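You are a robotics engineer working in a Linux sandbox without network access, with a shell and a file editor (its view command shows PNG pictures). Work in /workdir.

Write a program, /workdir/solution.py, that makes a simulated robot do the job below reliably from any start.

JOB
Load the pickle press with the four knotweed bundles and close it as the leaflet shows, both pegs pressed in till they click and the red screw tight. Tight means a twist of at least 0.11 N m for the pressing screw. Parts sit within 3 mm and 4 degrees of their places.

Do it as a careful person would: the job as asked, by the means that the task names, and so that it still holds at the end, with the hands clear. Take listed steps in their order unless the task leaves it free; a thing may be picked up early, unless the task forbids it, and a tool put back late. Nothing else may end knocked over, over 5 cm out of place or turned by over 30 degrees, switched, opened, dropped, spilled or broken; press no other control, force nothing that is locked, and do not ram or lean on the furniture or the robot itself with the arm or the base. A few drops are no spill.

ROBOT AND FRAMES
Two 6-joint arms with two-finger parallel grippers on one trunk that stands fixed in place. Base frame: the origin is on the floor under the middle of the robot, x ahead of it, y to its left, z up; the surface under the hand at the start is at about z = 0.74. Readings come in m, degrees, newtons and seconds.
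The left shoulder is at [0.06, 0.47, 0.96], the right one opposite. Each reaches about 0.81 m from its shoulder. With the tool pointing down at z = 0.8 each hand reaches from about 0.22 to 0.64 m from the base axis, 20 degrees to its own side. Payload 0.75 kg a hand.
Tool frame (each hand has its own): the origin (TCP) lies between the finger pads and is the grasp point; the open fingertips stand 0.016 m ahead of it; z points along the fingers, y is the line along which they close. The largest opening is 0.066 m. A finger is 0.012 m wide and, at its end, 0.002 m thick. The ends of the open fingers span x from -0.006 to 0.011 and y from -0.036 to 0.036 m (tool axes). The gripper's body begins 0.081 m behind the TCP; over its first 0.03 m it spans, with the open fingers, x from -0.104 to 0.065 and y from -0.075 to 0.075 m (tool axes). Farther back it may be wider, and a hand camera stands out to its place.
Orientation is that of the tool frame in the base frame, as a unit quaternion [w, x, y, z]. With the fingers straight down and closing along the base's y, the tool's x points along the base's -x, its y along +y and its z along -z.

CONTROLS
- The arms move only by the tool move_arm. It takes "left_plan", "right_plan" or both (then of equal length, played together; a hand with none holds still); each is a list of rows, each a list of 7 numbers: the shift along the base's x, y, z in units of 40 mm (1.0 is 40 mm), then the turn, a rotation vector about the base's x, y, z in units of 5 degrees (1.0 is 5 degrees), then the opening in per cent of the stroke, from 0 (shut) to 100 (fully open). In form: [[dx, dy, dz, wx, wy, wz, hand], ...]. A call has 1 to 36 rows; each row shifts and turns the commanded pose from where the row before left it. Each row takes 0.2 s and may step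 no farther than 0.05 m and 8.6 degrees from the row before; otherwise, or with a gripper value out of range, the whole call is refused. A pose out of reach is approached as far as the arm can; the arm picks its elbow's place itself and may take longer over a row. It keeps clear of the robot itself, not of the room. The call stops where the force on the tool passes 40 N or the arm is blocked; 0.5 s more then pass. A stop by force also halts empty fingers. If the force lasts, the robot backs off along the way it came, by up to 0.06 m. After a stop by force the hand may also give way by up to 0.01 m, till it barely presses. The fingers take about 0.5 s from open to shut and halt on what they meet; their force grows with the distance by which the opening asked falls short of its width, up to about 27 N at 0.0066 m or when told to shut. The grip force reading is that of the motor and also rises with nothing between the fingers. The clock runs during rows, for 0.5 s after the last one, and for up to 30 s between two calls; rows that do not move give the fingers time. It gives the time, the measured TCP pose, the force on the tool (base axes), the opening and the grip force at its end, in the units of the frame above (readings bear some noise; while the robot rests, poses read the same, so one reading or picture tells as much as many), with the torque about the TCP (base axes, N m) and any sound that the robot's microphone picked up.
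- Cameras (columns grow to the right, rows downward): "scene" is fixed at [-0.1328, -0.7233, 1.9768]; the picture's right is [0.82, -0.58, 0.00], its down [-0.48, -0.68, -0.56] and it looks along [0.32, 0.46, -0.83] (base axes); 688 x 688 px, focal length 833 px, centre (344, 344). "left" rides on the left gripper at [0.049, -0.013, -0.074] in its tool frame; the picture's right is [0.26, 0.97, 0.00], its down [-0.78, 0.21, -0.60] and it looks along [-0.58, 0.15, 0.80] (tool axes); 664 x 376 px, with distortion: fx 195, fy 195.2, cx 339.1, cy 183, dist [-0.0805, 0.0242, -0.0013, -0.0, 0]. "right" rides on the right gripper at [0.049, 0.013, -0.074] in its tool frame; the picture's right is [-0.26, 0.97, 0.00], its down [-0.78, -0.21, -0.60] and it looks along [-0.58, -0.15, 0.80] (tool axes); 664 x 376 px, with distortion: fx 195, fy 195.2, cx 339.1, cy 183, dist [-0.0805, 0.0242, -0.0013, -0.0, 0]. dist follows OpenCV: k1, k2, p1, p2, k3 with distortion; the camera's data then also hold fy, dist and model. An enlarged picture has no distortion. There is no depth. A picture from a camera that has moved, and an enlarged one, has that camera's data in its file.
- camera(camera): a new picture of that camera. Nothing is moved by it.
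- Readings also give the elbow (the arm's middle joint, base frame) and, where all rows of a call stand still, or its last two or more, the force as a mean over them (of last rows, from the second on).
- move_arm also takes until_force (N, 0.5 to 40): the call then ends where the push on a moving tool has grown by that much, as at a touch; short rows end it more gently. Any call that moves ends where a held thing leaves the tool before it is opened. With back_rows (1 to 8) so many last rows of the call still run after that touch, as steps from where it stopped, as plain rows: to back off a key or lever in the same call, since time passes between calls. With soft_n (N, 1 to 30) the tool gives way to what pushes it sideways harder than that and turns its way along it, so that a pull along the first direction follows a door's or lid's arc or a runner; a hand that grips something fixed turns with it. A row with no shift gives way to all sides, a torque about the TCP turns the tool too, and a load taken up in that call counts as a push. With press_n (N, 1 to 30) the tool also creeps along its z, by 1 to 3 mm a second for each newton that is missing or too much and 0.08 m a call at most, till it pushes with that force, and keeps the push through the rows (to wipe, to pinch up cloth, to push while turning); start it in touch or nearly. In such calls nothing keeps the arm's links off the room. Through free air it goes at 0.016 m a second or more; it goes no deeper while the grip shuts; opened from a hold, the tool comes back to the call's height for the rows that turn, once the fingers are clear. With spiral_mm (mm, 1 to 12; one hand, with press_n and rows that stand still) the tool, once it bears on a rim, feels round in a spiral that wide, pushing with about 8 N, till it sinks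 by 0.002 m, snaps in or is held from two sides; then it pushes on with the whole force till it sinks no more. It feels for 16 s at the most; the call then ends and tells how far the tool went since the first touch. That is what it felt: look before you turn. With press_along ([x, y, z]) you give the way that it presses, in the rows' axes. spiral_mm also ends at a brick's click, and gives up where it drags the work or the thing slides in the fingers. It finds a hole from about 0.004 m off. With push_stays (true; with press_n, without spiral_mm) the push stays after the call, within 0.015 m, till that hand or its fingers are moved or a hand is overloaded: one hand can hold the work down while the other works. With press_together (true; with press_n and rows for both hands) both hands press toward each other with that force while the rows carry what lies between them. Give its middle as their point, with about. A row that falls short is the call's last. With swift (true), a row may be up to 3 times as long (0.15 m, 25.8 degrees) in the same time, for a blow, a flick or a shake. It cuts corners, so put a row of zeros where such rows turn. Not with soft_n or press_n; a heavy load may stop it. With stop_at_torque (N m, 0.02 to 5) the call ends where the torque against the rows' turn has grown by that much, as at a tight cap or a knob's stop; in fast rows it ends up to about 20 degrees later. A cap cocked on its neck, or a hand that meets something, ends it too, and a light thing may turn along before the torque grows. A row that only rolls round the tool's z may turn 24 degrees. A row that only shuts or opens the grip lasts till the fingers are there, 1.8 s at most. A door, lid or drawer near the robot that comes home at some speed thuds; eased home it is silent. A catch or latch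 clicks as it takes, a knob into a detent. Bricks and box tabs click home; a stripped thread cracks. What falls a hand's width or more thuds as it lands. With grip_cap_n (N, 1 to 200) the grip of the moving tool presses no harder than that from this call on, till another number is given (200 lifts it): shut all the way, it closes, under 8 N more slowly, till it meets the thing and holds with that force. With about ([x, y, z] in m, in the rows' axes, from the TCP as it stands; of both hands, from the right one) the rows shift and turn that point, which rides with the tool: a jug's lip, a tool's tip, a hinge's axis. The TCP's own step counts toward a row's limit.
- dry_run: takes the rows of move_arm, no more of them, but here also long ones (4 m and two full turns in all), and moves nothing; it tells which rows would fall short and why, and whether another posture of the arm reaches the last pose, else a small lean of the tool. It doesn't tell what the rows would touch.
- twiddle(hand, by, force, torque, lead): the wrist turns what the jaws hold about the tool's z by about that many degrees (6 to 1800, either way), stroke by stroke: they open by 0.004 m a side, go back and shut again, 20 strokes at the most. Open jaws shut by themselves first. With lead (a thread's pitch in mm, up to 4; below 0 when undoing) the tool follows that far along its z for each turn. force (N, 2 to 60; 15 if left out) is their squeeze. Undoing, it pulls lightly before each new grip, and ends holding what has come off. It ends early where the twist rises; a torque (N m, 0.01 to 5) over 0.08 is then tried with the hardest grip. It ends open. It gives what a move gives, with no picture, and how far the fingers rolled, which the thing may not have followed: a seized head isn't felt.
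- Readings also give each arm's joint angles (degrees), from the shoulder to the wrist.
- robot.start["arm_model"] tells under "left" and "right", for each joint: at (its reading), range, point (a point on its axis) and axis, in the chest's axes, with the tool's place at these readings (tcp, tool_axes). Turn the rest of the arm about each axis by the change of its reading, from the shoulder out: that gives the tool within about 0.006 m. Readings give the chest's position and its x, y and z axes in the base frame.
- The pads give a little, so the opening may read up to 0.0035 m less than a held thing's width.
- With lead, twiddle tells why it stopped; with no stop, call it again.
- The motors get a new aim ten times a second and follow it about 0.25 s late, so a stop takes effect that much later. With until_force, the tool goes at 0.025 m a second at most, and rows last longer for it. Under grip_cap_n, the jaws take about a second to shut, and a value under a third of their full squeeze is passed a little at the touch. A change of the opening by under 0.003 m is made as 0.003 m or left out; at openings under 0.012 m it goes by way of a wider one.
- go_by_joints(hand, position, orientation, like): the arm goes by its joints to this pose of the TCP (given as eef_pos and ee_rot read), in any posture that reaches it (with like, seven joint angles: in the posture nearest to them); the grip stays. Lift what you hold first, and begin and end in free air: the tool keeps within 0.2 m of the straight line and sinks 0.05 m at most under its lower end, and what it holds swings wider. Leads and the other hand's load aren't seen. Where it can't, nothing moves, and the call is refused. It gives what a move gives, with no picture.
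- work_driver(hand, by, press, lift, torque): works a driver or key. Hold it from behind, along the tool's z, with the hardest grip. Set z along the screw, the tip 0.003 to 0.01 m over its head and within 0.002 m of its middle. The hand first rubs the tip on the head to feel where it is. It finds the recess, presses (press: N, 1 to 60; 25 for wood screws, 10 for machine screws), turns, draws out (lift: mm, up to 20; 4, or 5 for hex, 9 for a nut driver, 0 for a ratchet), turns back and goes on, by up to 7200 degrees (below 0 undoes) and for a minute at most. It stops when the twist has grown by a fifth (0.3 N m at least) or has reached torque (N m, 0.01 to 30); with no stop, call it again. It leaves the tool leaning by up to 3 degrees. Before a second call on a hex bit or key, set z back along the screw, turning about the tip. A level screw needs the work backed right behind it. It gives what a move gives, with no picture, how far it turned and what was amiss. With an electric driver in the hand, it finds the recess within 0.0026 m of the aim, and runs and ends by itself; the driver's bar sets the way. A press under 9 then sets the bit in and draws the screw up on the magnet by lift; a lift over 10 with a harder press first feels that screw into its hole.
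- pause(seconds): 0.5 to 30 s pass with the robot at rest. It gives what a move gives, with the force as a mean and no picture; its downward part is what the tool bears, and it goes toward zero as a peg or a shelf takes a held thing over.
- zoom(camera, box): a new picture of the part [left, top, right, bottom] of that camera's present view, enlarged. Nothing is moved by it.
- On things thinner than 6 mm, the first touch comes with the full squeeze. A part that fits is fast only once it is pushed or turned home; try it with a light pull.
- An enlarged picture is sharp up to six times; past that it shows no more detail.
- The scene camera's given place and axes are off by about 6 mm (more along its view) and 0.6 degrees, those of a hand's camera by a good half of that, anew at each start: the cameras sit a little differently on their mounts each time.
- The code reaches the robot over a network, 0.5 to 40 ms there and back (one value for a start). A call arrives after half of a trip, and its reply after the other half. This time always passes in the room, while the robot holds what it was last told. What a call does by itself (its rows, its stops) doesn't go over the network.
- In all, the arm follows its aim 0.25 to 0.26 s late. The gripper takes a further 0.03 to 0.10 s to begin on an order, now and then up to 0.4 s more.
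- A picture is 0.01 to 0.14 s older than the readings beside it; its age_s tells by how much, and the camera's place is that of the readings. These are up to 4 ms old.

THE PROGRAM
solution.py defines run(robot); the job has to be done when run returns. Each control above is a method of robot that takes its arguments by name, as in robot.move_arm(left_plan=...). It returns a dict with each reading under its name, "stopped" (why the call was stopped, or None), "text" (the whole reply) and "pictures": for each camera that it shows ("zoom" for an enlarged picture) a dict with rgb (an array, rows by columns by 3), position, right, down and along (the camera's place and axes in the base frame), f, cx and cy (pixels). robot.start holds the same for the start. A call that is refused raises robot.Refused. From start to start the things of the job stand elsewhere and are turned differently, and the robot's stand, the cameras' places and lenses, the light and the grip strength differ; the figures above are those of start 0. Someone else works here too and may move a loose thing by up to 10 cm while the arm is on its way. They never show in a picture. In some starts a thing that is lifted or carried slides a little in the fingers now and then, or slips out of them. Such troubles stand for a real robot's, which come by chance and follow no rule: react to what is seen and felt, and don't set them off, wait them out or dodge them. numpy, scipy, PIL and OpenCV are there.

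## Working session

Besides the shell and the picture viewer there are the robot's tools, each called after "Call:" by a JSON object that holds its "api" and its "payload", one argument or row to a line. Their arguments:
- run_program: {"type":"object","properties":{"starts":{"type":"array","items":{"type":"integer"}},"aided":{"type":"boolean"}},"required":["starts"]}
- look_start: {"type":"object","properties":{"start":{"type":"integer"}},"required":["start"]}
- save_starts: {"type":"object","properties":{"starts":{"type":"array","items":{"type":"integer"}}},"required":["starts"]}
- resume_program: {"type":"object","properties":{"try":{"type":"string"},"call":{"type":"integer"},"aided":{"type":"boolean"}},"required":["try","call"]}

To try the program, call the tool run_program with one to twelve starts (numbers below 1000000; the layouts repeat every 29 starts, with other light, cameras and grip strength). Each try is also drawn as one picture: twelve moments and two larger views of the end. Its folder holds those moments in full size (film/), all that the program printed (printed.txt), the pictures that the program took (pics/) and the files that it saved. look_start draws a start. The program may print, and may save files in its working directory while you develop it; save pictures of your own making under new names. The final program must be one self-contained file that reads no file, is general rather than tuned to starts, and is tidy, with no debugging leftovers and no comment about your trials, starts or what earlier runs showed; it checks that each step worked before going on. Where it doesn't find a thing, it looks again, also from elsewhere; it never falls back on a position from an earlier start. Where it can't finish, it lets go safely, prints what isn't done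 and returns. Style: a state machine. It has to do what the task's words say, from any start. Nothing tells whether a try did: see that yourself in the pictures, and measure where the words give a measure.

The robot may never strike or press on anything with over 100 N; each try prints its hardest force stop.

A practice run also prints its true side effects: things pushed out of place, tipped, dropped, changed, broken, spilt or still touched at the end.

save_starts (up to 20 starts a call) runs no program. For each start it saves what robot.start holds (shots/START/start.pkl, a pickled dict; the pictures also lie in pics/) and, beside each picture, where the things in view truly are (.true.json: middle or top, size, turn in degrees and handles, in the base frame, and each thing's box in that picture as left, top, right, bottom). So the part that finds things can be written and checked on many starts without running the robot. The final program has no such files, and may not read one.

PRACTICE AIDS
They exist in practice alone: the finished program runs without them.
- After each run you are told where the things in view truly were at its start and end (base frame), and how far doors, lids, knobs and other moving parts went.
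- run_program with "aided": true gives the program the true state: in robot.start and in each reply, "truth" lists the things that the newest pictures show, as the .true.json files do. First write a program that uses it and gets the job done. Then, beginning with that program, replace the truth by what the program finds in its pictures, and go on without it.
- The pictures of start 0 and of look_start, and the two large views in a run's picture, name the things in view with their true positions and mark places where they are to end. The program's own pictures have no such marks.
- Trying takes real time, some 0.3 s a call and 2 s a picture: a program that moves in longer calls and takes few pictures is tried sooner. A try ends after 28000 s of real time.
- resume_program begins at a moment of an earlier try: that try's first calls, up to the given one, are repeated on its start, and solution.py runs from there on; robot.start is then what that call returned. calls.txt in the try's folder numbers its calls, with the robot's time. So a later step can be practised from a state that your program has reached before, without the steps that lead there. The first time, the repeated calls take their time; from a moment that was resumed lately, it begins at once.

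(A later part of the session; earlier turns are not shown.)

```bash
cd /workdir && cat src/f_eyes.py src/g_planner.py
```

```text
# ---------------------------------------------------------------- finding things

WORK_AREA = np.array([[0.16, -0.68], [0.86, 0.72]])
BOARDS = (BUNDLE_BOARD, PRESS_BOARD)


def looks_like(view, shape, at):
    """Whether the colours within an outline are those of the shape, as against the surroundings."""
    inner = view.colour(shape, at)
    if len(inner) < 20:
        return False
    if shape in (GRID, PLATE):
        light = inner.mean(1)
        slotted = np.mean(light < np.percentile(light, 80) - 0.3) > 0.12
        return slotted == (shape is GRID)
    return True


class Eyes:
    """Takes pictures of things and keeps the map up to date."""

    def __init__(self, cameras, things):
        self.things = things
        self.map = Map(cameras, things)

    def support(self, points):
        """Height of the table or board under each point."""
        heights = np.full(len(points), TABLE)
        for board in self.things:
            if board.shape in BOARDS and board.known:
                over = (abs(apply(inverse(board.pose), points)[:, :2]) < board.shape.boxes[0, 1, :2]).all(1)
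                heights[over] = BOARD_TOP
        return heights

    def resting(self, shape, at, level=True):
        """The pose of a thing that lies about there, and the covariance of that guess."""
        heights = np.array([TABLE])
        if shape not in (*BOARDS, LEAFLET):
            heights = self.support(apply(at, grown(shape.points, 3 * MM)))
        at = moved(at, UP * (heights.mean() + shape.rest[2, 3] - at[2, 3]))
        lean = 6 if shape.radius < 0.06 else 2.5
        if level and np.ptp(heights) == 0:
            return at, spread((60, 60, 0.6), (0.4, 0.4, 30)) + spread(0, (0, 0, 7 * (shape is SCREW)), at)
        return at, spread((60, 60, 5), (lean, lean, 30))

    def _clear(self, camera, view, thing):
        camera.mask(view, held=thing.carrier is camera)
        view.blockers = [(other.pose, other.shape.opaque) for other in self.things
                         if other.known and other is not thing and other.shape not in BOARDS
                         and other.carrier is not camera]
        return view

    def measure(self, camera, thing, expected, prior, span, swing, frame=np.eye(3)):
        """Fit a thing in a close picture, seeking within span (m) and swing (degrees) in the frame's xy plane."""
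        shape, (first, second, normal) = thing.shape, np.transpose(frame[:3, :3])
        points = apply(expected, shape.points)
        margin = span + 0.5 * np.radians(swing) * shape.radius + 2 * MM
        box = camera.box_around(np.vstack([points + margin * way for way in (first, -first, second, -second)]))
        if box is None:
            return None
        view = camera.view(box)
        expected = thing.pose if thing.carrier is camera else expected
        distance = norm(expected[:3, 3] - view.camera[:3, 3])
        view = self._clear(camera, view.coarser(distance / shape.grain), thing)
        step = max(span / 12, 2 * distance / view.focal)
        count = int(np.radians(swing) * shape.radius / (2 * step))
        poses = [turned(expected, normal, angle) for angle in np.linspace(-swing, swing, 2 * count + 3)[1:-1]]
        guess = Sweep(view, shape, step, distance).peaks(poses, (first, second), span)[0][1]
        fit = Fit(view, shape, expected, prior, guess)
        fit.view = view
        return fit

    @staticmethod
    def convincing(fit, least=0.55):
        return fit is not None and fit.match >= least and fit.shown >= 0.2 and fit.surprise < 6

    def observe(self, camera, thing):
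        """Look for a loose thing where the map has it, and correct the map. Tells whether it is there."""
        for _ in range(2):
            prior, rows = self.map.doubt(camera, thing)
            span = np.clip(3 * np.sqrt(np.linalg.eigvalsh(prior[:2, :2])[-1]), 3 * MM, 0.05)
            swing = np.clip(3 * np.degrees(np.sqrt(prior[5, 5])), 1, 25)
            fit = self.measure(camera, thing, thing.pose, prior, span, swing)
            if not self.convincing(fit):
                return False
            self.map.absorb(fit, prior, rows)
            if span < 0.4 * thing.shape.radius:
                break
        return True

    def inspect(self, camera, thing, along, about, frame):
        """Measure a carried or seated thing anew, within deviations (mm, degrees) in a frame's axes."""
        fit = self.measure(camera, thing, thing.pose, spread(along, about, frame),
                           2.5 * max(along) * MM, 2.5 * about[2], frame)
        if not self.convincing(fit):
            return False
        thing.local = inverse(thing.carrier.pose) @ fit.pose
        return True

    def best_outlook(self, hand, thing, tools, costs):
        """The tool pose from which a hand sees most of a thing, less the poses' costs."""
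        focal = hand.lens["f"] / 2.1
        view = View(np.zeros((*hand.size[::-1] // 2, 3), np.uint8), focal, hand.size / 4, hand.pose @ hand.mount)
        self._clear(hand, view, thing)
        merits = []
        for tool, cost in zip(tools, costs):
            view.camera = tool @ hand.mount
            shown, whole = (len(view.outline(thing.shape, thing.pose, 3, whole)[0]) for whole in (False, True))
            merits.append(min(shown / max(whole, 1), 0.85) - cost)
        return tools[int(np.argmax(merits))]

    def candidates(self, view, shape, area):
        """Likely poses (score, pose) of a shape lying within an area, the best first."""
        eye = view.camera[:3, 3]
        cell = np.clip(0.3 * (eye[2] - TABLE), 0.06, 0.36)
        step = max(2 * MM, shape.radius / (36 if shape is TUB else 22))
        yaws = np.arange(0, shape.period, min(np.degrees(2 * step / shape.radius), 12))
        counts = np.ceil((area[1] - area[0]) / cell).astype(int)
        half = (area[1] - area[0]) / counts / 2
        sweeps, found = {}, []
        for index in np.ndindex(*counts):
            middle = np.r_[area[0] + (2 * np.array(index) + 1) * half, TABLE + 4 * MM]
            seen = apply(inverse(view.camera), middle)
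            if seen[2] < 0.04 or not view.inside(view.pixels(seen), -cell * view.focal / seen[2] / 2):
                continue
            band = round(2 * np.log2(seen[2]))
            if band not in sweeps:
                sweeps[band] = Sweep(view, shape, step, 2 ** (band / 2))
            poses = [moved(spin(UP, yaw) @ shape.rest, middle) for yaw in yaws]
            found += sweeps[band].peaks(poses, (X, Y), half.max(), 4, 24 if shape.radius < 0.06 else 48)
        return sorted((peak for peak in found if peak[0] > 0.28), key=lambda peak: -peak[0])

    def _taken(self, shape, at):
        return any(other.known and other.shape is shape and box_distance(other.pose, shape.boxes, at[:3, 3]) < 3 * MM
                   for other in self.things)

    def confirm(self, camera, thing, at):
        """Take a close look at a candidate, and put the thing on the map if that is what it is."""
        shape = thing.shape
        expected, prior = self.resting(shape, at)
        prior = prior + self.map.height_doubt(camera)
        fit = self.measure(camera, thing, expected, prior, 8 * MM + 0.08 * shape.radius, 15 if shape.radius < 0.06 else 4)
        if fit is None:
            return False
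        options = [(fit.match + 0.1, fit, True)]
        for level, flip in [(False, 0)] + [(True, 180)] * (shape is PRESS_BOARD):
            expected, prior = self.resting(shape, turned(fit.pose, UP, flip), level)
            other = Fit(fit.view, shape, expected, prior + self.map.height_doubt(camera), turned(fit.pose, UP, flip))
            options.append((other.match + 0.1 * level, other, level))
        _, best, level = max(options, key=lambda option: option[0])
        if not (self.convincing(best, 0.62) and best.shown > 0.4 and looks_like(fit.view, shape, best.pose)):
            return False
        if self._taken(shape, best.pose):
            return False
        flat = moved(spin(UP, yaw_of(best.pose)) @ shape.rest, best.pose[:3, 3])
        self.map.enter(thing, *self.resting(shape, flat, level))
        prior, rows = self.map.doubt(camera, thing)
        self.map.absorb(Fit(fit.view, shape, thing.pose, prior, best.pose), prior, rows)
        return True

    def search(self, camera, things, area=WORK_AREA):
        """Look over an area for things whose places are not known. Tells whether all were found."""
        view = camera.wide_view()
        camera.mask(view)
        for shape in dict.fromkeys(thing.shape for thing in things):
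            missing = [thing for thing in things if thing.shape is shape and not thing.known]
            view.blockers = [(other.pose, other.shape.opaque) for other in self.things
                             if other.known and other.shape is LEAFLET]
            tried = []
            for _, at in self.candidates(view, shape, area) if missing else []:
                spot = at[:3, 3]
                if self._taken(shape, at) or view.blocked(spot[None])[0] or any(norm(spot - p) < 0.015 for p in tried):
                    continue
                tried.append(spot)
                if self.confirm(camera, missing[0], at):
                    missing.pop(0)
                if not missing or len(tried) >= 8:
                    break
        return all(thing.known for thing in things)


# ---------------------------------------------------------------- grasps and ways

DOWN = spin(Y, 180)


class Grasp:
    """A way to hold a shape: the tool's pose in the shape's frame, the width held and the opening to come with.

    The fingers pinch at spot (mm), back mm from their tips. They start out pointing down and closing along
    the shape's y; yaw turns them, roll tips them sideways and lean swings them about their closing line.
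    cost tells how ill the grasp suits fitting the thing into the press.
    """

    def __init__(self, spot, back, width, opening, yaw=0, lean=0, roll=0, cost=0.0):
        self.tool = (shift(*spot) @ spin(UP, yaw) @ DOWN @ spin(X, roll) @ spin(Y, lean)
                     @ shift(-2.6, 0, back - 16))
        self.width, self.opening, self.cost = width * MM, opening * MM, cost
        self.yaw, self.lean, self.roll = yaw, lean, roll


def flat_grasps(spot, back, width, opening, yaws):
    return [Grasp(spot, back, width, opening, yaw, lean) for yaw in yaws for lean in range(-45, 46, 9)]


def bundle_grasps():
    """Across the middle, tipped sideways onto the flats; or upright, in the middle or off it."""
    grasps = []
    for yaw in (90, -90):
        for lean in range(-48, 49, 8):
            grasps += [Grasp((0, 0, 0), 4, 27.3, 36, yaw, lean, roll) for roll in (-29, 29)]
            grasps += [Grasp((0, y, 0), 6, 30, 42, yaw, lean, cost=abs(y) / 60) for y in (-30, 0, 30)]
    return grasps


def head_grasps(width, opening, yaws, back):
    """On the head of a peg or screw. Only with a lean below zero does the camera see the stem's tip go in."""
    leans = {0: 0.0, -48: 0.2, -51: 0.1, -54: 0.0, -57: 0.1, -60: 0.3, -63: 0.6, -66: 1.0}
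    leans.update({lean: np.inf for lean in (-135, -120, -105, -90, -75, 45, 60, 75, 90, 105, 120, 135)})
    return [Grasp((0, 0, 0), back, width, opening, yaw, lean, cost=cost) for yaw in yaws for lean, cost in leans.items()]


GRASPS = {
    TUB: [grasp for y in (-52, 52) for grasp in flat_grasps((0, y, 58), 12, 4, 26, (0, 180))],
    GRID: flat_grasps((0, 0, 19), 8, 12, 32, (90, -90)),
    PLATE: flat_grasps((0, 0, 15.5), 6, 28, 46, range(0, 360, 30)),
    LID: flat_grasps((0, 0, 20.5), 6, 38, 56, range(0, 360, 30)),
    BUNDLE: bundle_grasps(),
    PEG: head_grasps(20, 34, (0, 180), 4),
    SCREW: head_grasps(56, 66, (90, -90), 5),
}
RELEASE = 5 * MM


def lattice(piece, spacing):
    """Points on the surface of a piece with eight corners in the order that block gives them."""
    corners = piece.reshape(2, 2, 2, 3)
    counts = [int(norm(np.diff(corners, axis=axis)).max() / spacing) + 2 for axis in range(3)]
    shares = np.stack(np.meshgrid(*[np.linspace(0, 1, count) for count in counts]), -1).reshape(-1, 3)
    shares = shares[((shares == 0) | (shares == 1)).any(1)]
    weights = np.stack([1 - shares, shares], 1)
    return np.einsum("ni,nj,nk,ijkd->nd", weights[..., 0], weights[..., 1], weights[..., 2], corners)


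HAND_BODY = [block(24, 75, (-125, -81)), block((-104, 65), 30, (-111, -81)),
             block((-135, 65), 36, (-160, -111)), block(45, 45, (-230, -160))]
HAND_POINTS = np.vstack([lattice(piece, 22 * MM) for piece in HAND_BODY])
BODY_MARGIN = 5 * MM


def finger_points(opening):
    pieces = [piece.reshape(2, 2, 2, 3).swapaxes(0, 2) for piece in fingers(opening, (0, 24))]
    coarse = [piece.reshape(2, 2, 2, 3) for piece in fingers(opening, (24, 56))] + finger_roots(opening)
    return np.vstack([lattice(piece, 6 * MM) for piece in pieces] + [lattice(piece, 12 * MM) for piece in coarse])


def shape_points(shape):
    return np.vstack([lattice(block(*box.T / MM), 15 * MM) for box in shape.boxes])


def stalk_distance(at, points):
    """Distance from points to a bundle."""
    local = apply(inverse(at), points.reshape(-1, 3)).reshape(points.shape)
    across = np.max([abs(local[..., 0] * np.cos(a) + local[..., 2] * np.sin(a))
                     for a in np.radians((30, 90, 150))], axis=0)
    return np.maximum(np.maximum(across - 13.7 * MM, norm(local[..., ::2]) - 15 * MM), abs(local[..., 1]) - 45 * MM)


class Room:
    """What the hands have to keep clear of: the table and some shapes at their poses."""

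    def __init__(self, obstacles):
        self.obstacles = obstacles

    def distance(self, points):
        """The least distance of each set of points (the last but one axis) from anything."""
        nearest = points[..., 2] - TABLE
        for shape, at in self.obstacles:
            close = norm(points - at[:3, 3]) < shape.radius + 0.04
            if close.any():
                found = (stalk_distance(at, points[close]) if shape is BUNDLE
                         else box_distance(at, shape.boxes, points[close]))
                nearest[close] = np.minimum(nearest[close], found)
        return nearest.min(-1)

    def clearance(self, tools, opening, load=None):
        """The least gap at each of some tool poses; load holds the points of a held thing in the tool frame."""
        points = finger_points(opening) if load is None else np.vstack([finger_points(opening), load])
        return np.minimum(self.distance(apply(tools, points)), self.distance(apply(tools, HAND_POINTS)) - BODY_MARGIN)


def backed(tools, mm):
    return tools @ shift(z=-mm)


def raised(tools, mm):
    return moved(tools, UP * mm * MM)


def strain(hand, tools, lift=30):
    """How awkward some tool poses and the ways to them are for an arm; infinite where it cannot do them."""
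    postures = hand.arm.postures(hand.as_read(np.stack([tools, backed(tools, 45), raised(tools, lift)])))
    slack = hand.arm.slack(postures).min(0)
    swing = np.nan_to_num(np.ptp(postures, axis=0).max(-1), nan=99)
    cost = 3 * np.exp(-np.maximum(slack, 0) / 8) + (angle_between(tools[..., :3, 2], -UP) / 45) ** 2
    return np.where((slack > 0) & (swing < 45), cost, np.inf)


def crowding(gaps):
    return np.where(gaps > -1.5 * MM, 2 * np.exp(-np.maximum(gaps, -2 * MM) / (2.5 * MM)), np.inf)


def pick_cost(room, tool, grasp):
    return crowding(room.clearance(np.array([backed(tool, mm) for mm in (0, 10, 25)]), grasp.opening).min())


def place_cost(room, tool, grasp):
    held = room.clearance(np.array([raised(tool, mm) for mm in (0, 15, 35)]), grasp.width)
    freed = room.clearance(np.array([backed(tool, mm) for mm in (0, 12, 30)]), grasp.width + RELEASE)
    return crowding(min(held.min(), freed.min() + 1.5 * MM))


class Plan:
    """One hand takes a thing with a grasp and puts it at a goal pose."""

    def __init__(self, hand, grasp, goal, cost):
        self.hand, self.grasp, self.goal, self.cost = hand, grasp, goal, cost


def cheapest(bounds, extra, limit=400):
    """The index with the least sum of a cheap bound and a dear extra cost, and that sum."""
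    best, least = None, np.inf
    for flat in np.argsort(bounds, axis=None)[:limit]:
        index = np.unravel_index(flat, bounds.shape)
        if not bounds[index] < least - 0.1:
            break
        cost = bounds[index] + extra(*index)
        if cost < least:
            best, least = index, cost
    return best, least


def pick_costs(room, hands, shape, at):
    """The cost, for each hand and grasp, of taking a shape from where it is."""
    grasps = GRASPS[shape]
    tools = at @ np.array([grasp.tool for grasp in grasps])
    costs = np.array([strain(hand, tools) for hand in hands])
    for index in np.flatnonzero(np.isfinite(costs).any(0)):
        costs[:, index] += pick_cost(room, tools[index], grasps[index])
    return costs


def plan_move(room, hands, shape, takes, goals, lift=30, surcharge=0.0):
    """The best plan to put a shape at one of the goals, given the costs of taking it; None if there is none."""
    grasps = GRASPS[shape]
    tools = np.array([grasp.tool for grasp in grasps])
    puts = np.array([strain(hand, goals[:, None] @ tools, lift) for hand in hands])
    bounds = takes[:, None] + puts + surcharge
    index, cost = cheapest(bounds, lambda _, goal, g: place_cost(room, goals[goal] @ tools[g], grasps[g]))
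    return index and Plan(hands[index[0]], grasps[index[2]], goals[index[1]], cost)


def free_way(room, hand, target, load=None):
    """Postures that lead a hand to a target pose clear of everything, as low as that allows."""
    arm = hand.arm
    start, goal = arm.goal, arm.postures(hand.as_read(target))
    if arm.slack(goal) < -5:
        raise Setback(f"the {arm.side} arm cannot reach there")
    ends = arm.poses(np.array([start, goal]))
    opening = max(arm.width, arm.opening)
    needed = min(14 * MM, room.clearance(np.array([hand.true(end) for end in ends]), opening, load).min() - MM)
    inward = unit((arm.shoulder - ends[:, :3, 3]) * [1, 1, 0])
    for lift, pull in [(None, 0)] + [(lift, pull) for lift in (0, 0.025, 0.05, 0.09, 0.15) for pull in (0, 0.06, 0.14)]:
        corners = [start, goal]
        if lift is not None:
            rise = ends[:, 2, 3].max() + lift - ends[:, 2, 3]
            corners[1:1] = arm.postures(moved(ends, rise[:, None] * UP + pull * inward))
            if arm.slack(np.array(corners[1:3])).min() < -5:
                continue
        path = np.vstack([np.linspace(a, b, int((abs(b - a) * [3, 3, 2, 1, 1, 0.7]).max() / 7) + 2)
                          for a, b in zip(corners, corners[1:])])
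        if room.clearance(np.array([hand.true(tool) for tool in arm.poses(path)]), opening, load).min() >= needed:
            return corners[1:]
    raise Setback(f"the {arm.side} hand has no free way")
```

```bash
cd /workdir && cat src/h_skills.py dev/hook.py dev/x1.py dev/build.py dev/base.py
```

```text
# ---------------------------------------------------------------- handling things

class Worker:
    """Finds, takes, carries and sets down the things on the table."""

    def __init__(self, robot, things):
        self.robot, self.things = robot, things
        self.hands = [Hand(robot, side) for side in ("left", "right")]
        self.scene = Camera(robot, "scene", camera_pose(robot.start["pictures"]["scene"]))
        self.eyes = Eyes([self.scene, *self.hands], things)
        self.map = self.eyes.map
        self.parked = set()

    def room(self, *ignored):
        return Room([(thing.shape, thing.pose) for thing in self.things
                     if thing.known and thing not in ignored and not isinstance(thing.carrier, Hand)])

    # -- moving

    def check(self, hand, got_through):
        """Make sure after a move that it was not stopped and that the load is still there."""
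        load = hand.load
        if load and hand.arm.width < hand.grasp.width - 6 * MM - 0.1 * hand.grasp.width * (load.shape is not TUB):
            self.lose(hand)
            raise Setback(f"the {load.name} slipped out of the fingers")
        if not got_through:
            raise Setback(f"the {hand.name} arm was stopped: {hand.arm.reply['stopped']}")

    def lose(self, hand):
        hand.load.carrier, hand.load.local, hand.load = None, None, None

    def travel(self, hand, target):
        load = hand.load and apply(hand.load.local, shape_points(hand.load.shape))
        self.parked.discard(hand)
        corners = free_way(self.room(), hand, target, load)
        self.check(hand, hand.arm.follow(corners + corners[-1:] * 2))

    def line(self, hand, target, **guards):
        self.check(hand, hand.arm.line(hand.as_read(target), **guards))

    def settle(self, hand, start, target, **limits):
        hand.arm.settle(hand.as_read(start), hand.as_read(target), **limits)
        self.check(hand, True)

    def stroke(self, hand, start, target):
        self.check(hand, hand.arm.stroke(hand.as_read(start), hand.as_read(target)))

    def park(self, hand):
        """Fold an arm back, off the table and out of the scene camera's way."""
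        if hand not in self.parked:
            inward = -np.sign(hand.arm.shoulder[1])
            rest = moved(spin(UP, 80 * inward) @ DOWN, hand.arm.shoulder + [0.03, 0.23 * inward, 0.04])
            self.travel(hand, hand.true(rest))
            self.parked.add(hand)

    def use(self, hand):
        for other in self.hands:
            if other is not hand:
                self.park(other)

    def outlook(self, hand, thing, near, toll=2.0):
        """A free pose about a working pose from which a hand sees a thing well; toll weighs its distance."""
        across = unit(near[:3, 1] * [1, 1, 0])
        offsets = np.array([up * UP + side * across + ahead * np.cross(UP, across) for up in (0, 0.03, 0.07, 0.12)
                            for side in (-0.1, -0.05, 0, 0.05, 0.1) for ahead in (-0.12, -0.08, -0.04, 0, 0.04, 0.08, 0.12)])
        tools = moved(np.repeat(near[None], len(offsets), 0), offsets)
        load = hand.load and apply(hand.load.local, shape_points(hand.load.shape))
        fit = hand.arm.slack(hand.arm.postures(hand.as_read(tools))) > -2
        fit[fit] = self.room().clearance(tools[fit], max(hand.arm.width, hand.arm.opening), load) > 6 * MM
        if not fit.any():
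            raise Setback(f"the {hand.name} hand has nowhere to look from")
        return self.eyes.best_outlook(hand, thing, tools[fit], toll * norm(offsets[fit]))

    # -- finding

    def find(self, things):
        """Look for things: with the scene camera, then from the hands."""
        missing = [thing for thing in things if not thing.known]
        if not missing:
            return True
        for hand in self.hands:
            self.park(hand)
        return self.eyes.search(self.scene, missing)

    def look(self, hand, thing):
        """See a loose thing from where a hand is. If it is no longer in its place, look round for it."""
        if self.eyes.observe(hand, thing):
            return
        middle = thing.pose[:2, 3]
        thing.local = None
        self.eyes.search(hand, [thing], np.array([middle - 0.13, middle + 0.13]))
        raise Setback(f"the {thing.name} is not where it was")

    # -- taking and letting go

    def take(self, plan, thing):
        """Pick a thing up as planned, and see how it lies in the fingers."""
        hand, grasp = plan.hand, plan.grasp
        self.use(hand)
        hand.arm.grip(grasp.opening)

        def tool(back):
            return backed(thing.pose @ grasp.tool, back)

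        self.travel(hand, self.outlook(hand, thing, tool(70), 1.5))
        self.look(hand, thing)
        self.travel(hand, tool(45))
        self.settle(hand, tool(45), tool(28), within=2 * MM, tries=2)
        self.look(hand, thing)
        self.settle(hand, tool(28), tool(12), within=MM, tries=3)
        self.stroke(hand, tool(14), tool(0))
        if norm(hand.arm.lag()) > 4 * MM:
            self.line(hand, tool(45))
            raise Setback(f"the fingers met something on the way to the {thing.name}")
        seen = inverse(hand.pose) @ thing.pose
        width = hand.arm.grip(0)
        if not -4.5 * MM < width - grasp.width < 4 * MM or width < 0.5 * MM:
            hand.arm.grip(grasp.opening)
            self.line(hand, tool(45))
            self.map.loosen(thing, spread((8, 8, 1), (2, 2, 10)))
            raise Setback(f"the fingers did not close on the {thing.name} as they should")
        planned = inverse(grasp.tool)
        thing.carrier, thing.local = hand, nudged(planned, twist_to(planned, seen) * [1, 0, 1, 0, 1, 0])
        hand.load, hand.grasp = thing, grasp
        self.line(hand, raised(hand.pose, 25))

    def inspect_load(self, hand):
        self.check(hand, True)
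        sideways = 3 if hand.load.shape in (BUNDLE, PEG, SCREW) else 1.5
        return self.eyes.inspect(hand, hand.load, (3, 3, 0.7), (sideways, sideways, 6), hand.pose @ spin(X, 90))

    def lower(self, hand, target, heights, give=3.5):
        """Go down through some heights (mm) over a tool pose till something holds the hand up. Tells its height."""
        for height in heights:
            self.line(hand, raised(target, height))
            if -hand.arm.lag()[2] > give * MM:
                break
        return (hand.pose[2, 3] - target[2, 3]) / MM

    def let_go(self, hand, carrier=None):
        """Open the fingers, draw them back, and leave the load on the map, loose or with a carrier."""
        thing, tool = hand.load, hand.pose
        at = thing.pose
        hand.load = None
        if carrier is None:
            self.map.enter(thing, at, spread((3, 3, 1.5), (2, 2, 4)), beside=hand)
        else:
            thing.carrier, thing.local = carrier, inverse(carrier.pose) @ at
        hand.arm.grip(hand.grasp.width + RELEASE)
        self.line(hand, backed(tool, 45))
"""development logging: wraps robot and some methods; exec'd in the solution's namespace"""
import os, time, pickle
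np.set_printoptions(precision=2,suppress=True,linewidth=170)
class Dev:
    truth={}; n=0; calls=0; clock=0; log=None; keep=True; t0=time.time()
def say(*a):
    if Dev.log is None: Dev.log=open('dev.txt','w')
    print('[%d %.0f]'%(Dev.calls,Dev.clock),*a,file=Dev.log,flush=True)
KIND={'pickle press tub':TUB,'drain grid':GRID,'pressing plate':PLATE,'pickle press lid':LID,'knotweed bundle':BUNDLE,'locking peg':PEG,'pressing screw':SCREW,'knotweed bundle board':BUNDLE_BOARD,'pickle press board':PRESS_BOARD,'pickle press leaflet':LEAFLET}
def truth_pose(t):
    sh=KIND[t['name']]; R=spin(UP,t['yaw'])
    if t['tilt']>45 and sh is not BUNDLE: R=R@spin(X,t['tilt'])
    T=moved(R,np.array(t['centre']))
    if sh is BUNDLE or (sh is PEG and t['tilt']>45): return T
    if sh is PEG: return T@shift(z=8)
    if sh is SCREW: return T@shift(z=15.5)
    return T@shift(z=-t['size'][2]*500)
def versus(shape,at):
    c=[truth_pose(t) for t in Dev.truth.get(shape,[])]
    if not c: return ''
    T=min(c,key=lambda T:norm(T[:3,3]-at[:3,3])); p=at@shift(z=-8) if shape is PEG and T[2,2]>.99 and at[2,2]<.5 else at
    return 'err %s yaw %.1f'%(((p[:3,3]-T[:3,3])*1000).round(1),(yaw_of(at)-yaw_of(T)+90)%180-90)
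class Spy:
    def __init__(s,r): s.r=r; s.start=r.start; s.Refused=r.Refused; s.take(r.start)
    def take(s,r):
        Dev.clock=r.get('clock',Dev.clock); new={}
        for t in r.get('truth') or []:
            if t['name'] in KIND: new.setdefault(KIND[t['name']],[]).append(t)
        for k,v in new.items():
            old=[o for o in Dev.truth.get(k,[]) if all(norm(np.subtract(o['centre'],t['centre']))>.015 for t in v)]
            Dev.truth[k]=(v+old)[:{BUNDLE:4,PEG:2}.get(k,1)]
        if r.get('stopped'): say('STOP',r['stopped'])
        for k in r:
            if 'sound' in k or 'heard' in k: say('SOUND',k,r[k])
        return r
    def __getattr__(s,n):
        def f(**k):
            r=getattr(s.r,n)(**k); Dev.calls+=1; return s.take(r)
        return f
def snap(view,items,tag):
    im=view.rgb[...,::-1].copy()
    im[(view.hidden>0)&((np.add.outer(np.arange(im.shape[0]),np.arange(im.shape[1]))%12)==0)]=(160,60,0)
    for sh,T,col in items:
        P,n,hole=view.outline(sh,T,4)
        for x,y in np.round(view.pixels(P)).astype(int): im[y:y+2,x:x+1]=col
    os.makedirs('v',exist_ok=True); cv2.imwrite('v/%04d_%s.jpg'%(Dev.calls,tag.replace(' ','_')),im,[1,88])
def wrap_method(cls,name,after):
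    old=getattr(cls,name)
    def new(self,*a,**k):
        r=old(self,*a,**k); after(self,r,*a,**k); return r
    setattr(cls,name,new)
def _m(self,fit,camera,thing,expected,prior,span,swing,*a,**k):
    if fit is None: return say(' measure',camera.name,thing.name,'not in view')
    say(' measure %s %s span %.0f/%.0f match %.2f shown %.2f surp %.1f'%(camera.name,thing.name,span*1000,swing,fit.match,fit.shown,fit.surprise),(fit.twist*np.r_[[1000]*3,[57.3]*3]).round(1),versus(thing.shape,fit.pose))
    if Dev.keep: snap(fit.view,[(thing.shape,expected,(0,200,255)),(thing.shape,fit.pose,(0,0,255))],camera.name+'_'+thing.name)
wrap_method(Eyes,'measure',_m)
wrap_method(Eyes,'confirm',lambda s,r,cam,t,at: say('confirm',t.name,r,at[:3,3].round(3)))
wrap_method(Eyes,'candidates',lambda s,r,*a: say('cands',np.array([x[0] for x in r[:8]]),'t %.0f'%(time.time()-Dev.t0)))
wrap_method(Hand,'calibrate',lambda s,r: say('calib',s.name,r,(twist_to(s.rated_mount,s.mount)*np.r_[[1000]*3,[57.3]*3]).round(2)))
_SH={n:v for n,v in list(globals().items()) if isinstance(v,Shape)}
def checkpoint(obj,tag):
    class P(pickle.Pickler):
        def persistent_id(s,o):
            if isinstance(o,Spy): return 'robot'
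            if isinstance(o,Shape): return [n for n,v in _SH.items() if v is o][0]
    with open('ck_%s_%d.pkl'%(tag,Dev.calls),'wb') as f: P(f).dump((obj,Dev.calls,Dev.truth))
def restore(robot,path):
    class U(pickle.Unpickler):
        def persistent_load(s,p): return robot if p=='robot' else _SH[p]
    obj,Dev.calls,Dev.truth=U(open(path,'rb')).load(); return obj
def _tw(a,b): return (twist_to(a,b)*np.r_[[1000]*3,[57.3]*3]).round(1)
wrap_method(Arm,'grip',lambda s,r,o: say('grip',s.side,'%.1f -> %.1f'%(o*1000,r*1000),s.reply[s.side+'_grasp_force']))
wrap_method(Worker,'line',lambda s,r,h,t,**k: say('line',h.name,h.pose[:3,3].round(4)*1000,'lag',(h.arm.lag()*1000).round(1),'F',h.arm.force,'w %.1f'%(h.arm.width*1000)))
wrap_method(Worker,'stroke',lambda s,r,h,*a,**k: say('stroke',h.name,'lag',(h.arm.lag()*1000).round(1),'F',h.arm.force))
wrap_method(Worker,'settle',lambda s,r,h,*a,**k: say('settle',h.name,'lag',(h.arm.lag()*1000).round(1),'trim',h.arm.trim.round(1)))
wrap_method(Worker,'travel',lambda s,r,h,t: say('travel',h.name,t[:3,3].round(3),'q',h.arm.posture.round(),'bias',_tw(np.eye(4),h.local)))
wrap_method(Worker,'take',lambda s,r,p,t: say('TOOK',t.name,p.hand.name,'yaw lean roll',p.grasp.yaw,p.grasp.lean,p.grasp.roll,'cost %.1f'%p.cost))
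wrap_method(Worker,'inspect_load',lambda s,r,h: say('inhand',r,_tw(inverse(h.grasp.tool),h.load.local)))
def photo(w,name,at,r=.12,tag='photo'):
    cam=w.scene if name=='scene' else [h for h in w.hands if h.name==name][0]
    b=cam.box_around(at+block(1000*r,1000*r,500*r))
    if b is not None: snap(cam.view(b),[],tag)
def all_things():
    return [Thing(n,s) for n,s in [('leaflet',LEAFLET),('bboard',BUNDLE_BOARD),('pboard',PRESS_BOARD),('tub',TUB),('lid',LID),('grid',GRID),('plate',PLATE),('screw',SCREW)]+[('bundle%d'%i,BUNDLE) for i in range(4)]+[('peg%d'%i,PEG) for i in range(2)]]
def run(robot):
    robot=Spy(robot); T=all_things(); w=Worker(robot,T); N={t.name:t for t in T}
    for h in w.hands: h.calibrate()
    print(w.find(T)); checkpoint(w,'found')
    tub=N['tub']; room=w.room(tub)
    y=(N['bboard'].pose[1,3]+N['pboard'].pose[1,3])/2; x=N['bboard'].pose[0,3]-.03
    goals=np.array([moved(spin(UP,a),[x,y,TABLE]) for a in(20,200)])
    p=plan_move(room,w.hands,TUB,pick_costs(room,w.hands,TUB,tub.pose),goals)
    w.take(p,tub); h=p.hand; w.inspect_load(h); photo(w,'scene',tub.pose[:3,3])
    tgt=p.goal@inverse(tub.local); w.travel(h,raised(tgt,25)); w.inspect_load(h); tgt=p.goal@inverse(tub.local)
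    say(w.lower(h,tgt,[12,4,0,-3])); w.let_go(h)
    w.travel(h,w.outlook(h,tub,h.pose)); w.look(h,tub); checkpoint(w,'tub')
    g=N['grid']; room=w.room(g); seats=np.array([shift(z=1)@spin(UP,a) for a in(0,180)])
    p=plan_move(room,w.hands,GRID,pick_costs(room,w.hands,GRID,g.pose),tub.pose@seats,75); h=p.hand; seat=inverse(tub.pose)@p.goal
    w.take(p,g); w.inspect_load(h)
    tgt=lambda mm=0: raised(tub.pose@seat@inverse(g.local),mm)
    w.travel(h,w.outlook(h,tub,tgt(76))); w.inspect_load(h); w.look(h,tub)
    w.travel(h,tgt(84)); w.settle(h,tgt(84),tgt(70),tries=2); w.inspect_load(h); say(w.eyes.observe(h,tub))
    w.settle(h,tgt(82),tgt(68)); w.stroke(h,tgt(72),tgt(56))
    say(w.lower(h,tgt(),[44,32,20,10,4,0,-3])); w.let_go(h,tub)
    w.travel(h,w.outlook(h,tub,h.pose)); w.look(h,tub); w.eyes.inspect(h,g,(2,2,2),(1,1,2),tub.pose); say(g.local[:3,3]*1000,yaw_of(g.local)); checkpoint(w,'grid')
import glob,sys
src=''.join(open(f).read() for f in sorted(glob.glob('/workdir/src/?_*.py')))
if 'final' in sys.argv: open('/workdir/solution.py','w').write(src)
else:
    open('/workdir/dev/sol.py','w').write(src+'\n\n'+open('/workdir/dev/hook.py').read())
    exp=[a for a in sys.argv[1:] if a.endswith('.py')]
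    open('/workdir/solution.py','w').write("import sys; sys.path.insert(0,'/workdir/dev')\nfrom sol import *\n"+(open(exp[0]).read() if exp else 'run=dev_run\n'))
"""loads the src modules into one namespace for offline tests"""
import glob, sys, pickle, time
sys.path.insert(0,'/workdir/dev')
def load(upto='z',ns=None):
    for f in sorted(glob.glob('/workdir/src/?_*.py')):
        if f.split('/')[-1][0]<=upto: exec(compile(open(f).read(),f,'exec'),ns)
load('z',globals())
np.set_printoptions(precision=2,suppress=True,linewidth=170)
from mont import mont
from truths import th
KIND={'pickle press tub':TUB,'drain grid':GRID,'pressing plate':PLATE,'pickle press lid':LID,'knotweed bundle':BUNDLE,'locking peg':PEG,'pressing screw':SCREW,'knotweed bundle board':BUNDLE_BOARD,'pickle press board':PRESS_BOARD,'pickle press leaflet':LEAFLET}
def truth_pose(t):
    sh=KIND[t['name']]; R=spin(UP,t['yaw'])
    if t['tilt']>45 and sh is not BUNDLE: R=R@spin(X,t['tilt'])
    T=moved(R,np.array(t['centre']))
    if sh is BUNDLE: return T
    if sh is PEG: return T@shift(z=8)
    if sh is SCREW: return T@shift(z=15.5)
    return T@shift(z=-t['size'][2]*500)
def draw(v,items,im=None,col=(0,0,255),sp=3):
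    im=v.rgb[...,::-1].copy() if im is None else im
    for sh,T in items:
        P,n,hole=v.outline(sh,T,sp)
        for x,y in np.round(v.pixels(P)).astype(int): im[y,x]=col
    return im
```

View /workdir/start0/pics/000_scene.png

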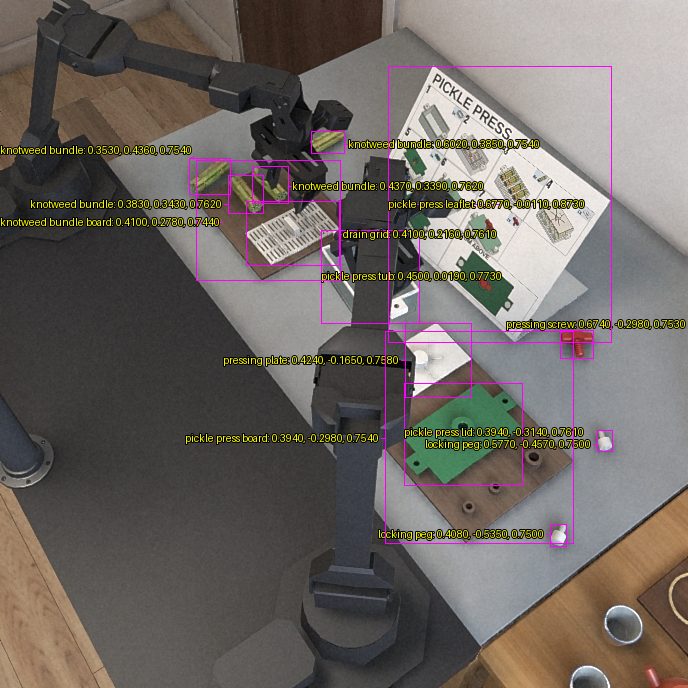

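```bash
cd /workdir && ls runs dev/*.png; cat runs/017_start4/dev.txt | cut -c1-190
```

```text
dev/m.png
dev/m1.png

runs:
003_start8
004_start8
005_start8
006_start29
007_start11
008_start11
009_start15
009_start18
009_start4
010_start14
011_start4
012_start4
013_start4
014_start4
015_start4
016_start1
017_start4
[1 1] grip left 66.0 -> 65.9 0.1
[3 2] grip left 30.0 -> 30.0 0.0
[4 2] calib left True [ 4.69 -1.51  3.49  0.31 -0.03 -0.36]
[5 3] grip right 66.0 -> 65.9 0.1
[7 4] grip right 30.0 -> 30.0 0.1
[8 4] calib right True [ 5.45 -2.53 -2.68 -0.1   0.11  0.24]
[9 8] travel left [0.09 0.24 1.  ] q [-82. 102. 113.  -1.  79.  -2.] bias [0. 0. 0. 0. 0. 0.]
[10 12] travel right [ 0.09 -0.24  1.  ] q [ 82. 102. 113.   1.  79.   2.] bias [0. 0. 0. 0. 0. 0.]
[15 12] cands [0.49 0.44 0.38 0.38 0.38 0.37 0.36 0.36] t 7
[16 12]  measure scene leaflet span 37/4 match 1.00 shown 0.97 surp 0.6 [ 2.9 -9.8  2.4 -0.4  0.1  0.1] err [-83.6   2.7   1.9] yaw -0.1
[16 12] confirm leaflet True [0.59 0.05 0.74]
[16 12] cands [0.52 0.51 0.41 0.39 0.39 0.38 0.38 0.38] t 8
[17 12]  measure scene bboard span 21/4 match 0.94 shown 1.00 surp 1.0 [ 1.6 -1.8 -3.4  0.3 -0.4  1.9] err [ 8.5  7.1 -3.4] yaw 0.5
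[17 12] confirm bboard True [0.4  0.34 0.74]
[17 12] cands [0.46 0.44 0.43 0.41 0.39 0.39 0.38 0.38] t 10
[18 12]  measure scene pboard span 24/4 match 0.88 shown 1.00 surp 0.5 [-5.5 -9.9  0.2 -0.2 -0.1 -0.5] err [10.7  6.9  0.2] yaw 0.2
[18 12] confirm pboard True [ 0.4  -0.21  0.74]
[18 12] cands [0.54 0.53 0.32 0.31 0.3  0.29 0.29 0.29] t 14
[19 12]  measure scene tub span 18/4 match 0.97 shown 1.00 surp 0.2 [-2.8  3.5  0.1 -0.  -0.1 -0.5] err [6.7 6.1 0.1] yaw 0.7
[19 12] confirm tub True [0.42 0.07 0.74]
[19 12] cands [0.63 0.63 0.36 0.35 0.34 0.32 0.3  0.28] t 17
[20 12]  measure scene lid span 17/4 match 0.99 shown 1.00 surp 0.8 [-3.   6.8 -1.5  0.3 -0.2 -1.9] err [10.3  4.7 -1. ] yaw 0.3
[20 12] confirm lid True [ 0.4  -0.25  0.74]
[20 12] cands [0.76 0.76 0.75 0.74 0.66 0.65 0.52 0.51] t 19
[21 12]  measure scene grid span 15/4 match 0.99 shown 1.00 surp 0.5 [-4.3  4.6 -3.6  0.3 -0.1 -2.2] err [ -14.6 -380.1   -4.6] yaw 3.0
[21 12] confirm grid False [ 0.38 -0.12  0.74]
[22 12]  measure scene grid span 15/4 match 0.96 shown 1.00 surp 2.1 [-1.6 -0.6 -6.7  0.6 -0.4  0.6] err [ 5.1  3.2 -6.7] yaw 0.6
[22 12] confirm grid True [0.4  0.27 0.74]
[22 12] cands [0.75 0.74 0.74 0.74 0.71 0.71 0.51 0.49] t 22
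[23 12]  measure scene plate span 15/4 match 0.99 shown 1.00 surp 0.5 [-5.2  2.6 -2.5  0.7 -0.2 -2. ] err [ 7.6  0.4 -2.2] yaw 1.2
[23 12] confirm plate True [ 0.38 -0.12  0.74]
[23 12] cands [0.44] t 28
[24 12]  measure scene screw span 11/15 match 0.54 shown 1.00 surp 0.5 [-2.8 -7.6 -2.   0.5 -0.6 -0.1] err [12.4 -1.6 -2. ] yaw 0.7
[24 12] confirm screw True [ 0.36 -0.47  0.76]
[24 12] cands [0.47 0.46 0.44 0.44 0.43 0.4  0.35 0.33] t 31
[25 12]  measure scene bundle0 span 12/15 match 0.89 shown 1.00 surp 0.8 [-4.  -0.3 -3.5 -3.8 -1.4  0.5] err [ 2.6  0.9 -7.8] yaw -0.0
[25 12] confirm bundle0 True [0.31 0.42 0.76]
[26 12]  measure scene bundle1 span 12/15 match 0.82 shown 1.00 surp 0.2 [-6.3  2.  -0.6 -0.  -0.   1.4] err [ 1.5  3.1 -0.9] yaw 0.5
[26 12] confirm bundle1 True [0.37 0.4  0.76]
[27 12]  measure scene bundle2 span 12/15 match 0.79 shown 0.99 surp 1.0 [-4.6  1.7 -0.4  4.   4.5  0.2] err [ 2.6  5.3 -3.7] yaw 4.6
[27 12] confirm bundle2 True [0.51 0.44 0.76]
[28 12]  measure scene bundle3 span 12/15 match 0.85 shown 1.00 surp 0.6 [-4.9  0.1 -2.3 -0.   0.   1.5] err [ 2.6  3.1 -2.7] yaw 0.5
[28 12] confirm bundle3 True [0.42 0.39 0.76]
[28 12] cands [0.47 0.46 0.46 0.45 0.45 0.45 0.45 0.45] t 37
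[29 12]  measure scene peg0 span 10/15 match 0.32 shown 0.86 surp 0.3 [-6.2  1.4  0.5 -0.  -0.   6.2] err [-214.5  386.4    8.5] yaw -67.8
[29 12] confirm peg0 False [0.33 0.31 0.75]
[30 12]  measure scene peg0 span 10/15 match 0.40 shown 0.84 surp 0.2 [-7.6  2.8  0.5 -0.   0.   3. ] err [-80.6 387.8   8.5] yaw -71.1
[30 12] confirm peg0 False [0.47 0.31 0.75]
[31 12]  measure scene peg0 span 10/15 match 0.46 shown 0.92 surp 0.2 [-6.2  2.9 -0.  -0.  -0.  -4.5] err [-214.5  311.9    8. ] yaw -71.0
[31 12] confirm peg0 False [0.33 0.23 0.75]
[32 12]  measure scene peg0 span 10/15 match 0.34 shown 0.99 surp 0.3 [ -5.7 -10.1  -0.6  -0.   -0.    0.4] err [-175.  -301.1   -8.6] yaw -23.6
[32 12] confirm peg0 False [ 0.18 -0.65  0.75]
[33 12]  measure scene peg0 span 10/15 match 0.47 shown 0.92 surp 0.1 [-6.5  2.  -0.3 -0.  -0.   2. ] err [-79.5 313.    7.7] yaw -79.6
[33 12] confirm peg0 False [0.47 0.23 0.75]
[34 12]  measure scene peg0 span 10/15 match 0.36 shown 0.84 surp 0.3 [-6.5  2.4  0.6  0.  -0.   5.3] err [-130.9  387.4    8.6] yaw -68.7
[34 12] confirm peg0 False [0.41 0.31 0.75]
[35 12]  measure scene peg0 span 10/15 match 0.29 shown 0.86 surp 0.3 [ 2.5  1.8  0.4 -0.   0.  -8.9] err [-155.8  386.8    8.4] yaw -82.9
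[35 12] confirm peg0 False [0.38 0.31 0.75]
[36 12]  measure scene peg0 span 10/15 match 0.71 shown 1.00 surp 0.4 [-6.4  2.8 -1.5 -0.  -0.   1.2] err [10.3  5.8 -1.5] yaw -89.8
[36 12] confirm peg0 True [ 0.36 -0.36  0.75]
[37 35] grip left 26.0 -> 26.1 0.2
[38 40] travel left [0.41 0.13 0.87] q [-43.  46.  67.  -1.  71.  99.] bias [0. 0. 0. 0. 0. 0.]
[39 40]  measure left tub span 46/11 match 0.87 shown 0.85 surp 0.9 [-5.1 -4.9 -1.   0.5 -0.9 -2.5] err [ 0.1 -2.4 -1. ] yaw -1.7
[40 41] travel left [0.38 0.11 0.85] q [-49.  45.  71.   0.  66.  95.] bias [ 1.3  2.1  0.5 -0.5  0.9  2.3]
[42 46] settle left lag [ 0.3 -0.3  0.2] trim [-0.1  0.8  1.   0.6 -2.2 -0.4]
[43 46]  measure left tub span 4/2 match 0.79 shown 0.55 surp 0.7 [-0.4 -0.3  0.5  0.2 -0.1 -0. ] err [ 1.8 -1.4  0.5] yaw 0.6
[44 48] settle left lag [-0.1  0.2 -1.2] trim [-0.1  0.7  1.   0.6 -2.2 -0.4]
[45 50] stroke left lag [0.  0.3 0. ] F [ 0.1 -1.3  1.5]
[46 51] grip left 0.0 -> 3.5 33.1
[47 53] line left [374.5 108.2 817.7] lag [ 2.4 -2.8  8.9] F [ 0.7 -0.3 -6.3] w 3.5
[47 53] TOOK tub left yaw lean roll 180 0 0 cost 0.2
[48 53]  measure left tub span 8/15 match 0.82 shown 0.25 surp 0.6 [-0.1  0.3 -0.8  0.6  0.2  0.1] err [ 1.  -0.2 -0.2] yaw 0.3
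[48 53] inhand True [ 0.6 -0.3  0.7  0.6  0.3 -0.1]
[50 54] travel left [0.34 0.1  0.83] q [-53.  46.  78.   1.  59. 109.] bias [ 1.6  2.5  0.1 -0.6  1.   2.3]
[51 54]  measure left tub span 8/15 match 0.69 shown 0.25 surp 0.4 [-0.2  0.2  0.1  0.2  0.2  0. ] err [ 1.3 -1.  -0.4] yaw -0.0
[51 54] inhand True [ 0.4 -0.5  0.6  0.8  0.2 -0.1]
[52 56] line left [342.6 101.3 812.3] lag [ 0.1 -1.   1.6] F [ 0.6 -0.6 -1. ] w 3.5
[53 58] line left [341.7 101.5 804.1] lag [ 1.  -1.2  1.8] F [ 0.7 -1.4  0.3] w 3.5
[54 59] line left [342.2 101.3 801.7] lag [ 0.5 -1.   0.2] F [0.  0.9 1.9] w 3.5
[55 61] line left [342.4 101.2 801.2] lag [ 0.3 -0.9 -2.3] F [ 0.3  0.6 12.4] w 3.5
[55 61] -0.667930044935261
[56 63] grip left 9.0 -> 9.0 0.0
[57 65] line left [340.7 102.2 842.8] lag [ 1.8 -0.6  3.4] F [ 0.9 -0.9 -3.6] w 9.0
[58 68] travel left [0.31 0.2  0.91] q [-48.  70.  97.   1.  64. 114.] bias [ 1.6  2.5  0.1 -0.6  1.   2.3]
[59 68]  measure left tub span 15/12 match 0.78 shown 0.94 surp 0.7 [ 1.9 -1.5  1.5 -0.5 -0.3 -0.2] err [ 3.3 -1.3  0.5] yaw 0.5
[60 69] grip left 32.0 -> 32.0 0.1
[62 79] travel left [0.39 0.26 0.84] q [ -38.   58.   94.   12.   58. -133.] bias [ 1.1  2.8 -0.3 -0.3  1.2  2.2]
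[63 79]  measure left grid span 16/4 match 0.95 shown 0.91 surp 0.9 [ 0.4  0.  -2.7 -0.6  0.4 -0.7] err [ 0.2 -0.2 -2.7] yaw -0.2
[64 80] travel left [0.39 0.26 0.82] q [ -37.   55.   96.   12.   53. -132.] bias [0.5 1.9 2.1 0.2 0.8 2.8]
[66 85] settle left lag [-1.2  1.5 -1.8] trim [ 0.6 -0.  -0.3 -1.1 -0.9  1.3]
[67 85]  measure left grid span 3/1 match 0.95 shown 0.83 surp 0.4 [-0.2 -0.  -0.2 -0.1  0.1 -0. ] err [-0.3 -0.2 -0.2] yaw 0.4
[68 87] settle left lag [-0.3 -0.5 -1.1] trim [ 0.6 -0.2 -0.3 -1.3 -1.   1.6]
[69 89] stroke left lag [ 0.5 -0.2  0.4] F [ 0.6 -1.2  2.8]
[70 90] grip left 0.0 -> 10.9 32.7
[71 92] line left [387.9 269.2 797.9] lag [ 2.4 -0.7  1.7] F [ 2.8 -2.2 -2.6] w 10.9
[71 92] TOOK grid left yaw lean roll 90 -9 0 cost 0.4
[72 92]  measure left grid span 8/15 match 0.95 shown 0.80 surp 0.2 [-0.1  0.6 -0.   0.2  0.1  0.1] err [ 0.6  0.3 -0.1] yaw 0.3
[72 92] inhand True [-0.4  0.1 -0.3 -0.1 -0.3 -0.1]
[73 100] travel left [0.27 0.02 0.87] q [-64.  50.  75.  -3.  56.  11.] bias [0.6 1.9 2.2 0.3 0.8 2.9]
[74 100]  measure left grid span 8/15 match 0.85 shown 0.81 surp 0.4 [ 0.  -0.8 -0.1  0.2  0.1 -0.2] err [ 0.8 -1.8 -0.4] yaw 0.9
[74 100] inhand True [-1.2 -0.1 -0.1 -0.1 -0.1  0.1]
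[75 100]  measure left tub span 19/4 match 0.88 shown 0.65 surp 0.7 [-0.6  0.4  2.7 -0.1 -0.4  0.5] err [1.5 0.3 2. ] yaw 1.1
[76 102] travel left [0.36 0.05 0.85] q [-52.  45.  71.  -5.  55.  23.] bias [1.4 1.9 0.5 0.4 1.1 2.4]
[78 106] settle left lag [-1.1  0.2  0. ] trim [-0.4  0.3 -0.   1.5 -0.7 -1.3]
[79 106]  measure left grid span 8/15 match 0.86 shown 0.81 surp 0.5 [ 0.   0.4 -0.  -0.2 -0.2  0.6] err [ 2.1 -1.4 -2.5] yaw 0.5
[79 106] inhand True [-0.9  0.  -0.1 -0.2 -0.3 -0.5]
[80 106]  measure left tub span 6/2 match 0.92 shown 0.36 surp 0.5 [ 0.4 -0.4  0.7 -0.1  0.1  0.1] err [ 2.3 -0.7  0.3] yaw 0.7
[80 106] True
[82 110] settle left lag [-0.3  0.3 -0.4] trim [-0.4  0.5  0.1  1.2 -0.8 -1.2]
[83 112] stroke left lag [ 2.6  0.4 -0.1] F [ 1.  -1.3  2.2]
[84 114] line left [360.2  52.3 811.5] lag [ 2.9 -0.3  0.3] F [-0.8 -0.1  2.7] w 10.9
[85 115] line left [360.4  52.3 800. ] lag [ 2.7 -0.3 -0.2] F [ 0.6 -1.8  0.8] w 10.9
[86 117] line left [360.1  52.5 787.2] lag [ 3.  -0.5  0.6] F [-0.2 -0.3  1.3] w 10.9
[87 118] line left [360.6  52.5 778.2] lag [ 2.5 -0.5 -0.4] F [ 1.2 -0.9  1.1] w 10.9
[88 120] line left [360.3  52.5 772.7] lag [ 2.8 -0.5 -0.9] F [ 1.7 -1.7  1.8] w 10.9
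[89 121] line left [360.1  52.5 768.9] lag [ 3.  -0.5 -1.1] F [-0.7  0.9  4.5] w 10.9
[90 123] line left [360.1  52.2 767.8] lag [ 3.  -0.2 -3. ] F [-0.6  0.9  8.3] w 10.9
[90 123] 0.0367325351715575
[91 124] grip left 17.0 -> 17.2 0.0
[92 126] line left [357.1  59.3 809.9] lag [ 1.1 -0.6  2.4] F [ 4.7 -6.5 -1.7] w 17.2
[93 127] travel left [0.36 0.06 0.81] q [-53.  43.  75.  -4.  50.  23.] bias [ 0.6  2.1 -0.1  0.4  1.   2.3]
[94 127]  measure left tub span 3/1 match 0.77 shown 0.78 surp 0.4 [-0.  -0.1 -0.3  0.   0.1 -0.1] err [ 1.9 -0.5 -0.7] yaw 0.4
[95 127]  measure left grid span 5/5 match 0.96 shown 0.79 surp 1.2 [ 1.1 -0.4 -0.   0.8 -0.6 -0.3] err [ 1.8 -0.7 -3.3] yaw 0.2
[95 127] [-2.01  0.43  1.  ] 179.75502511312652
```

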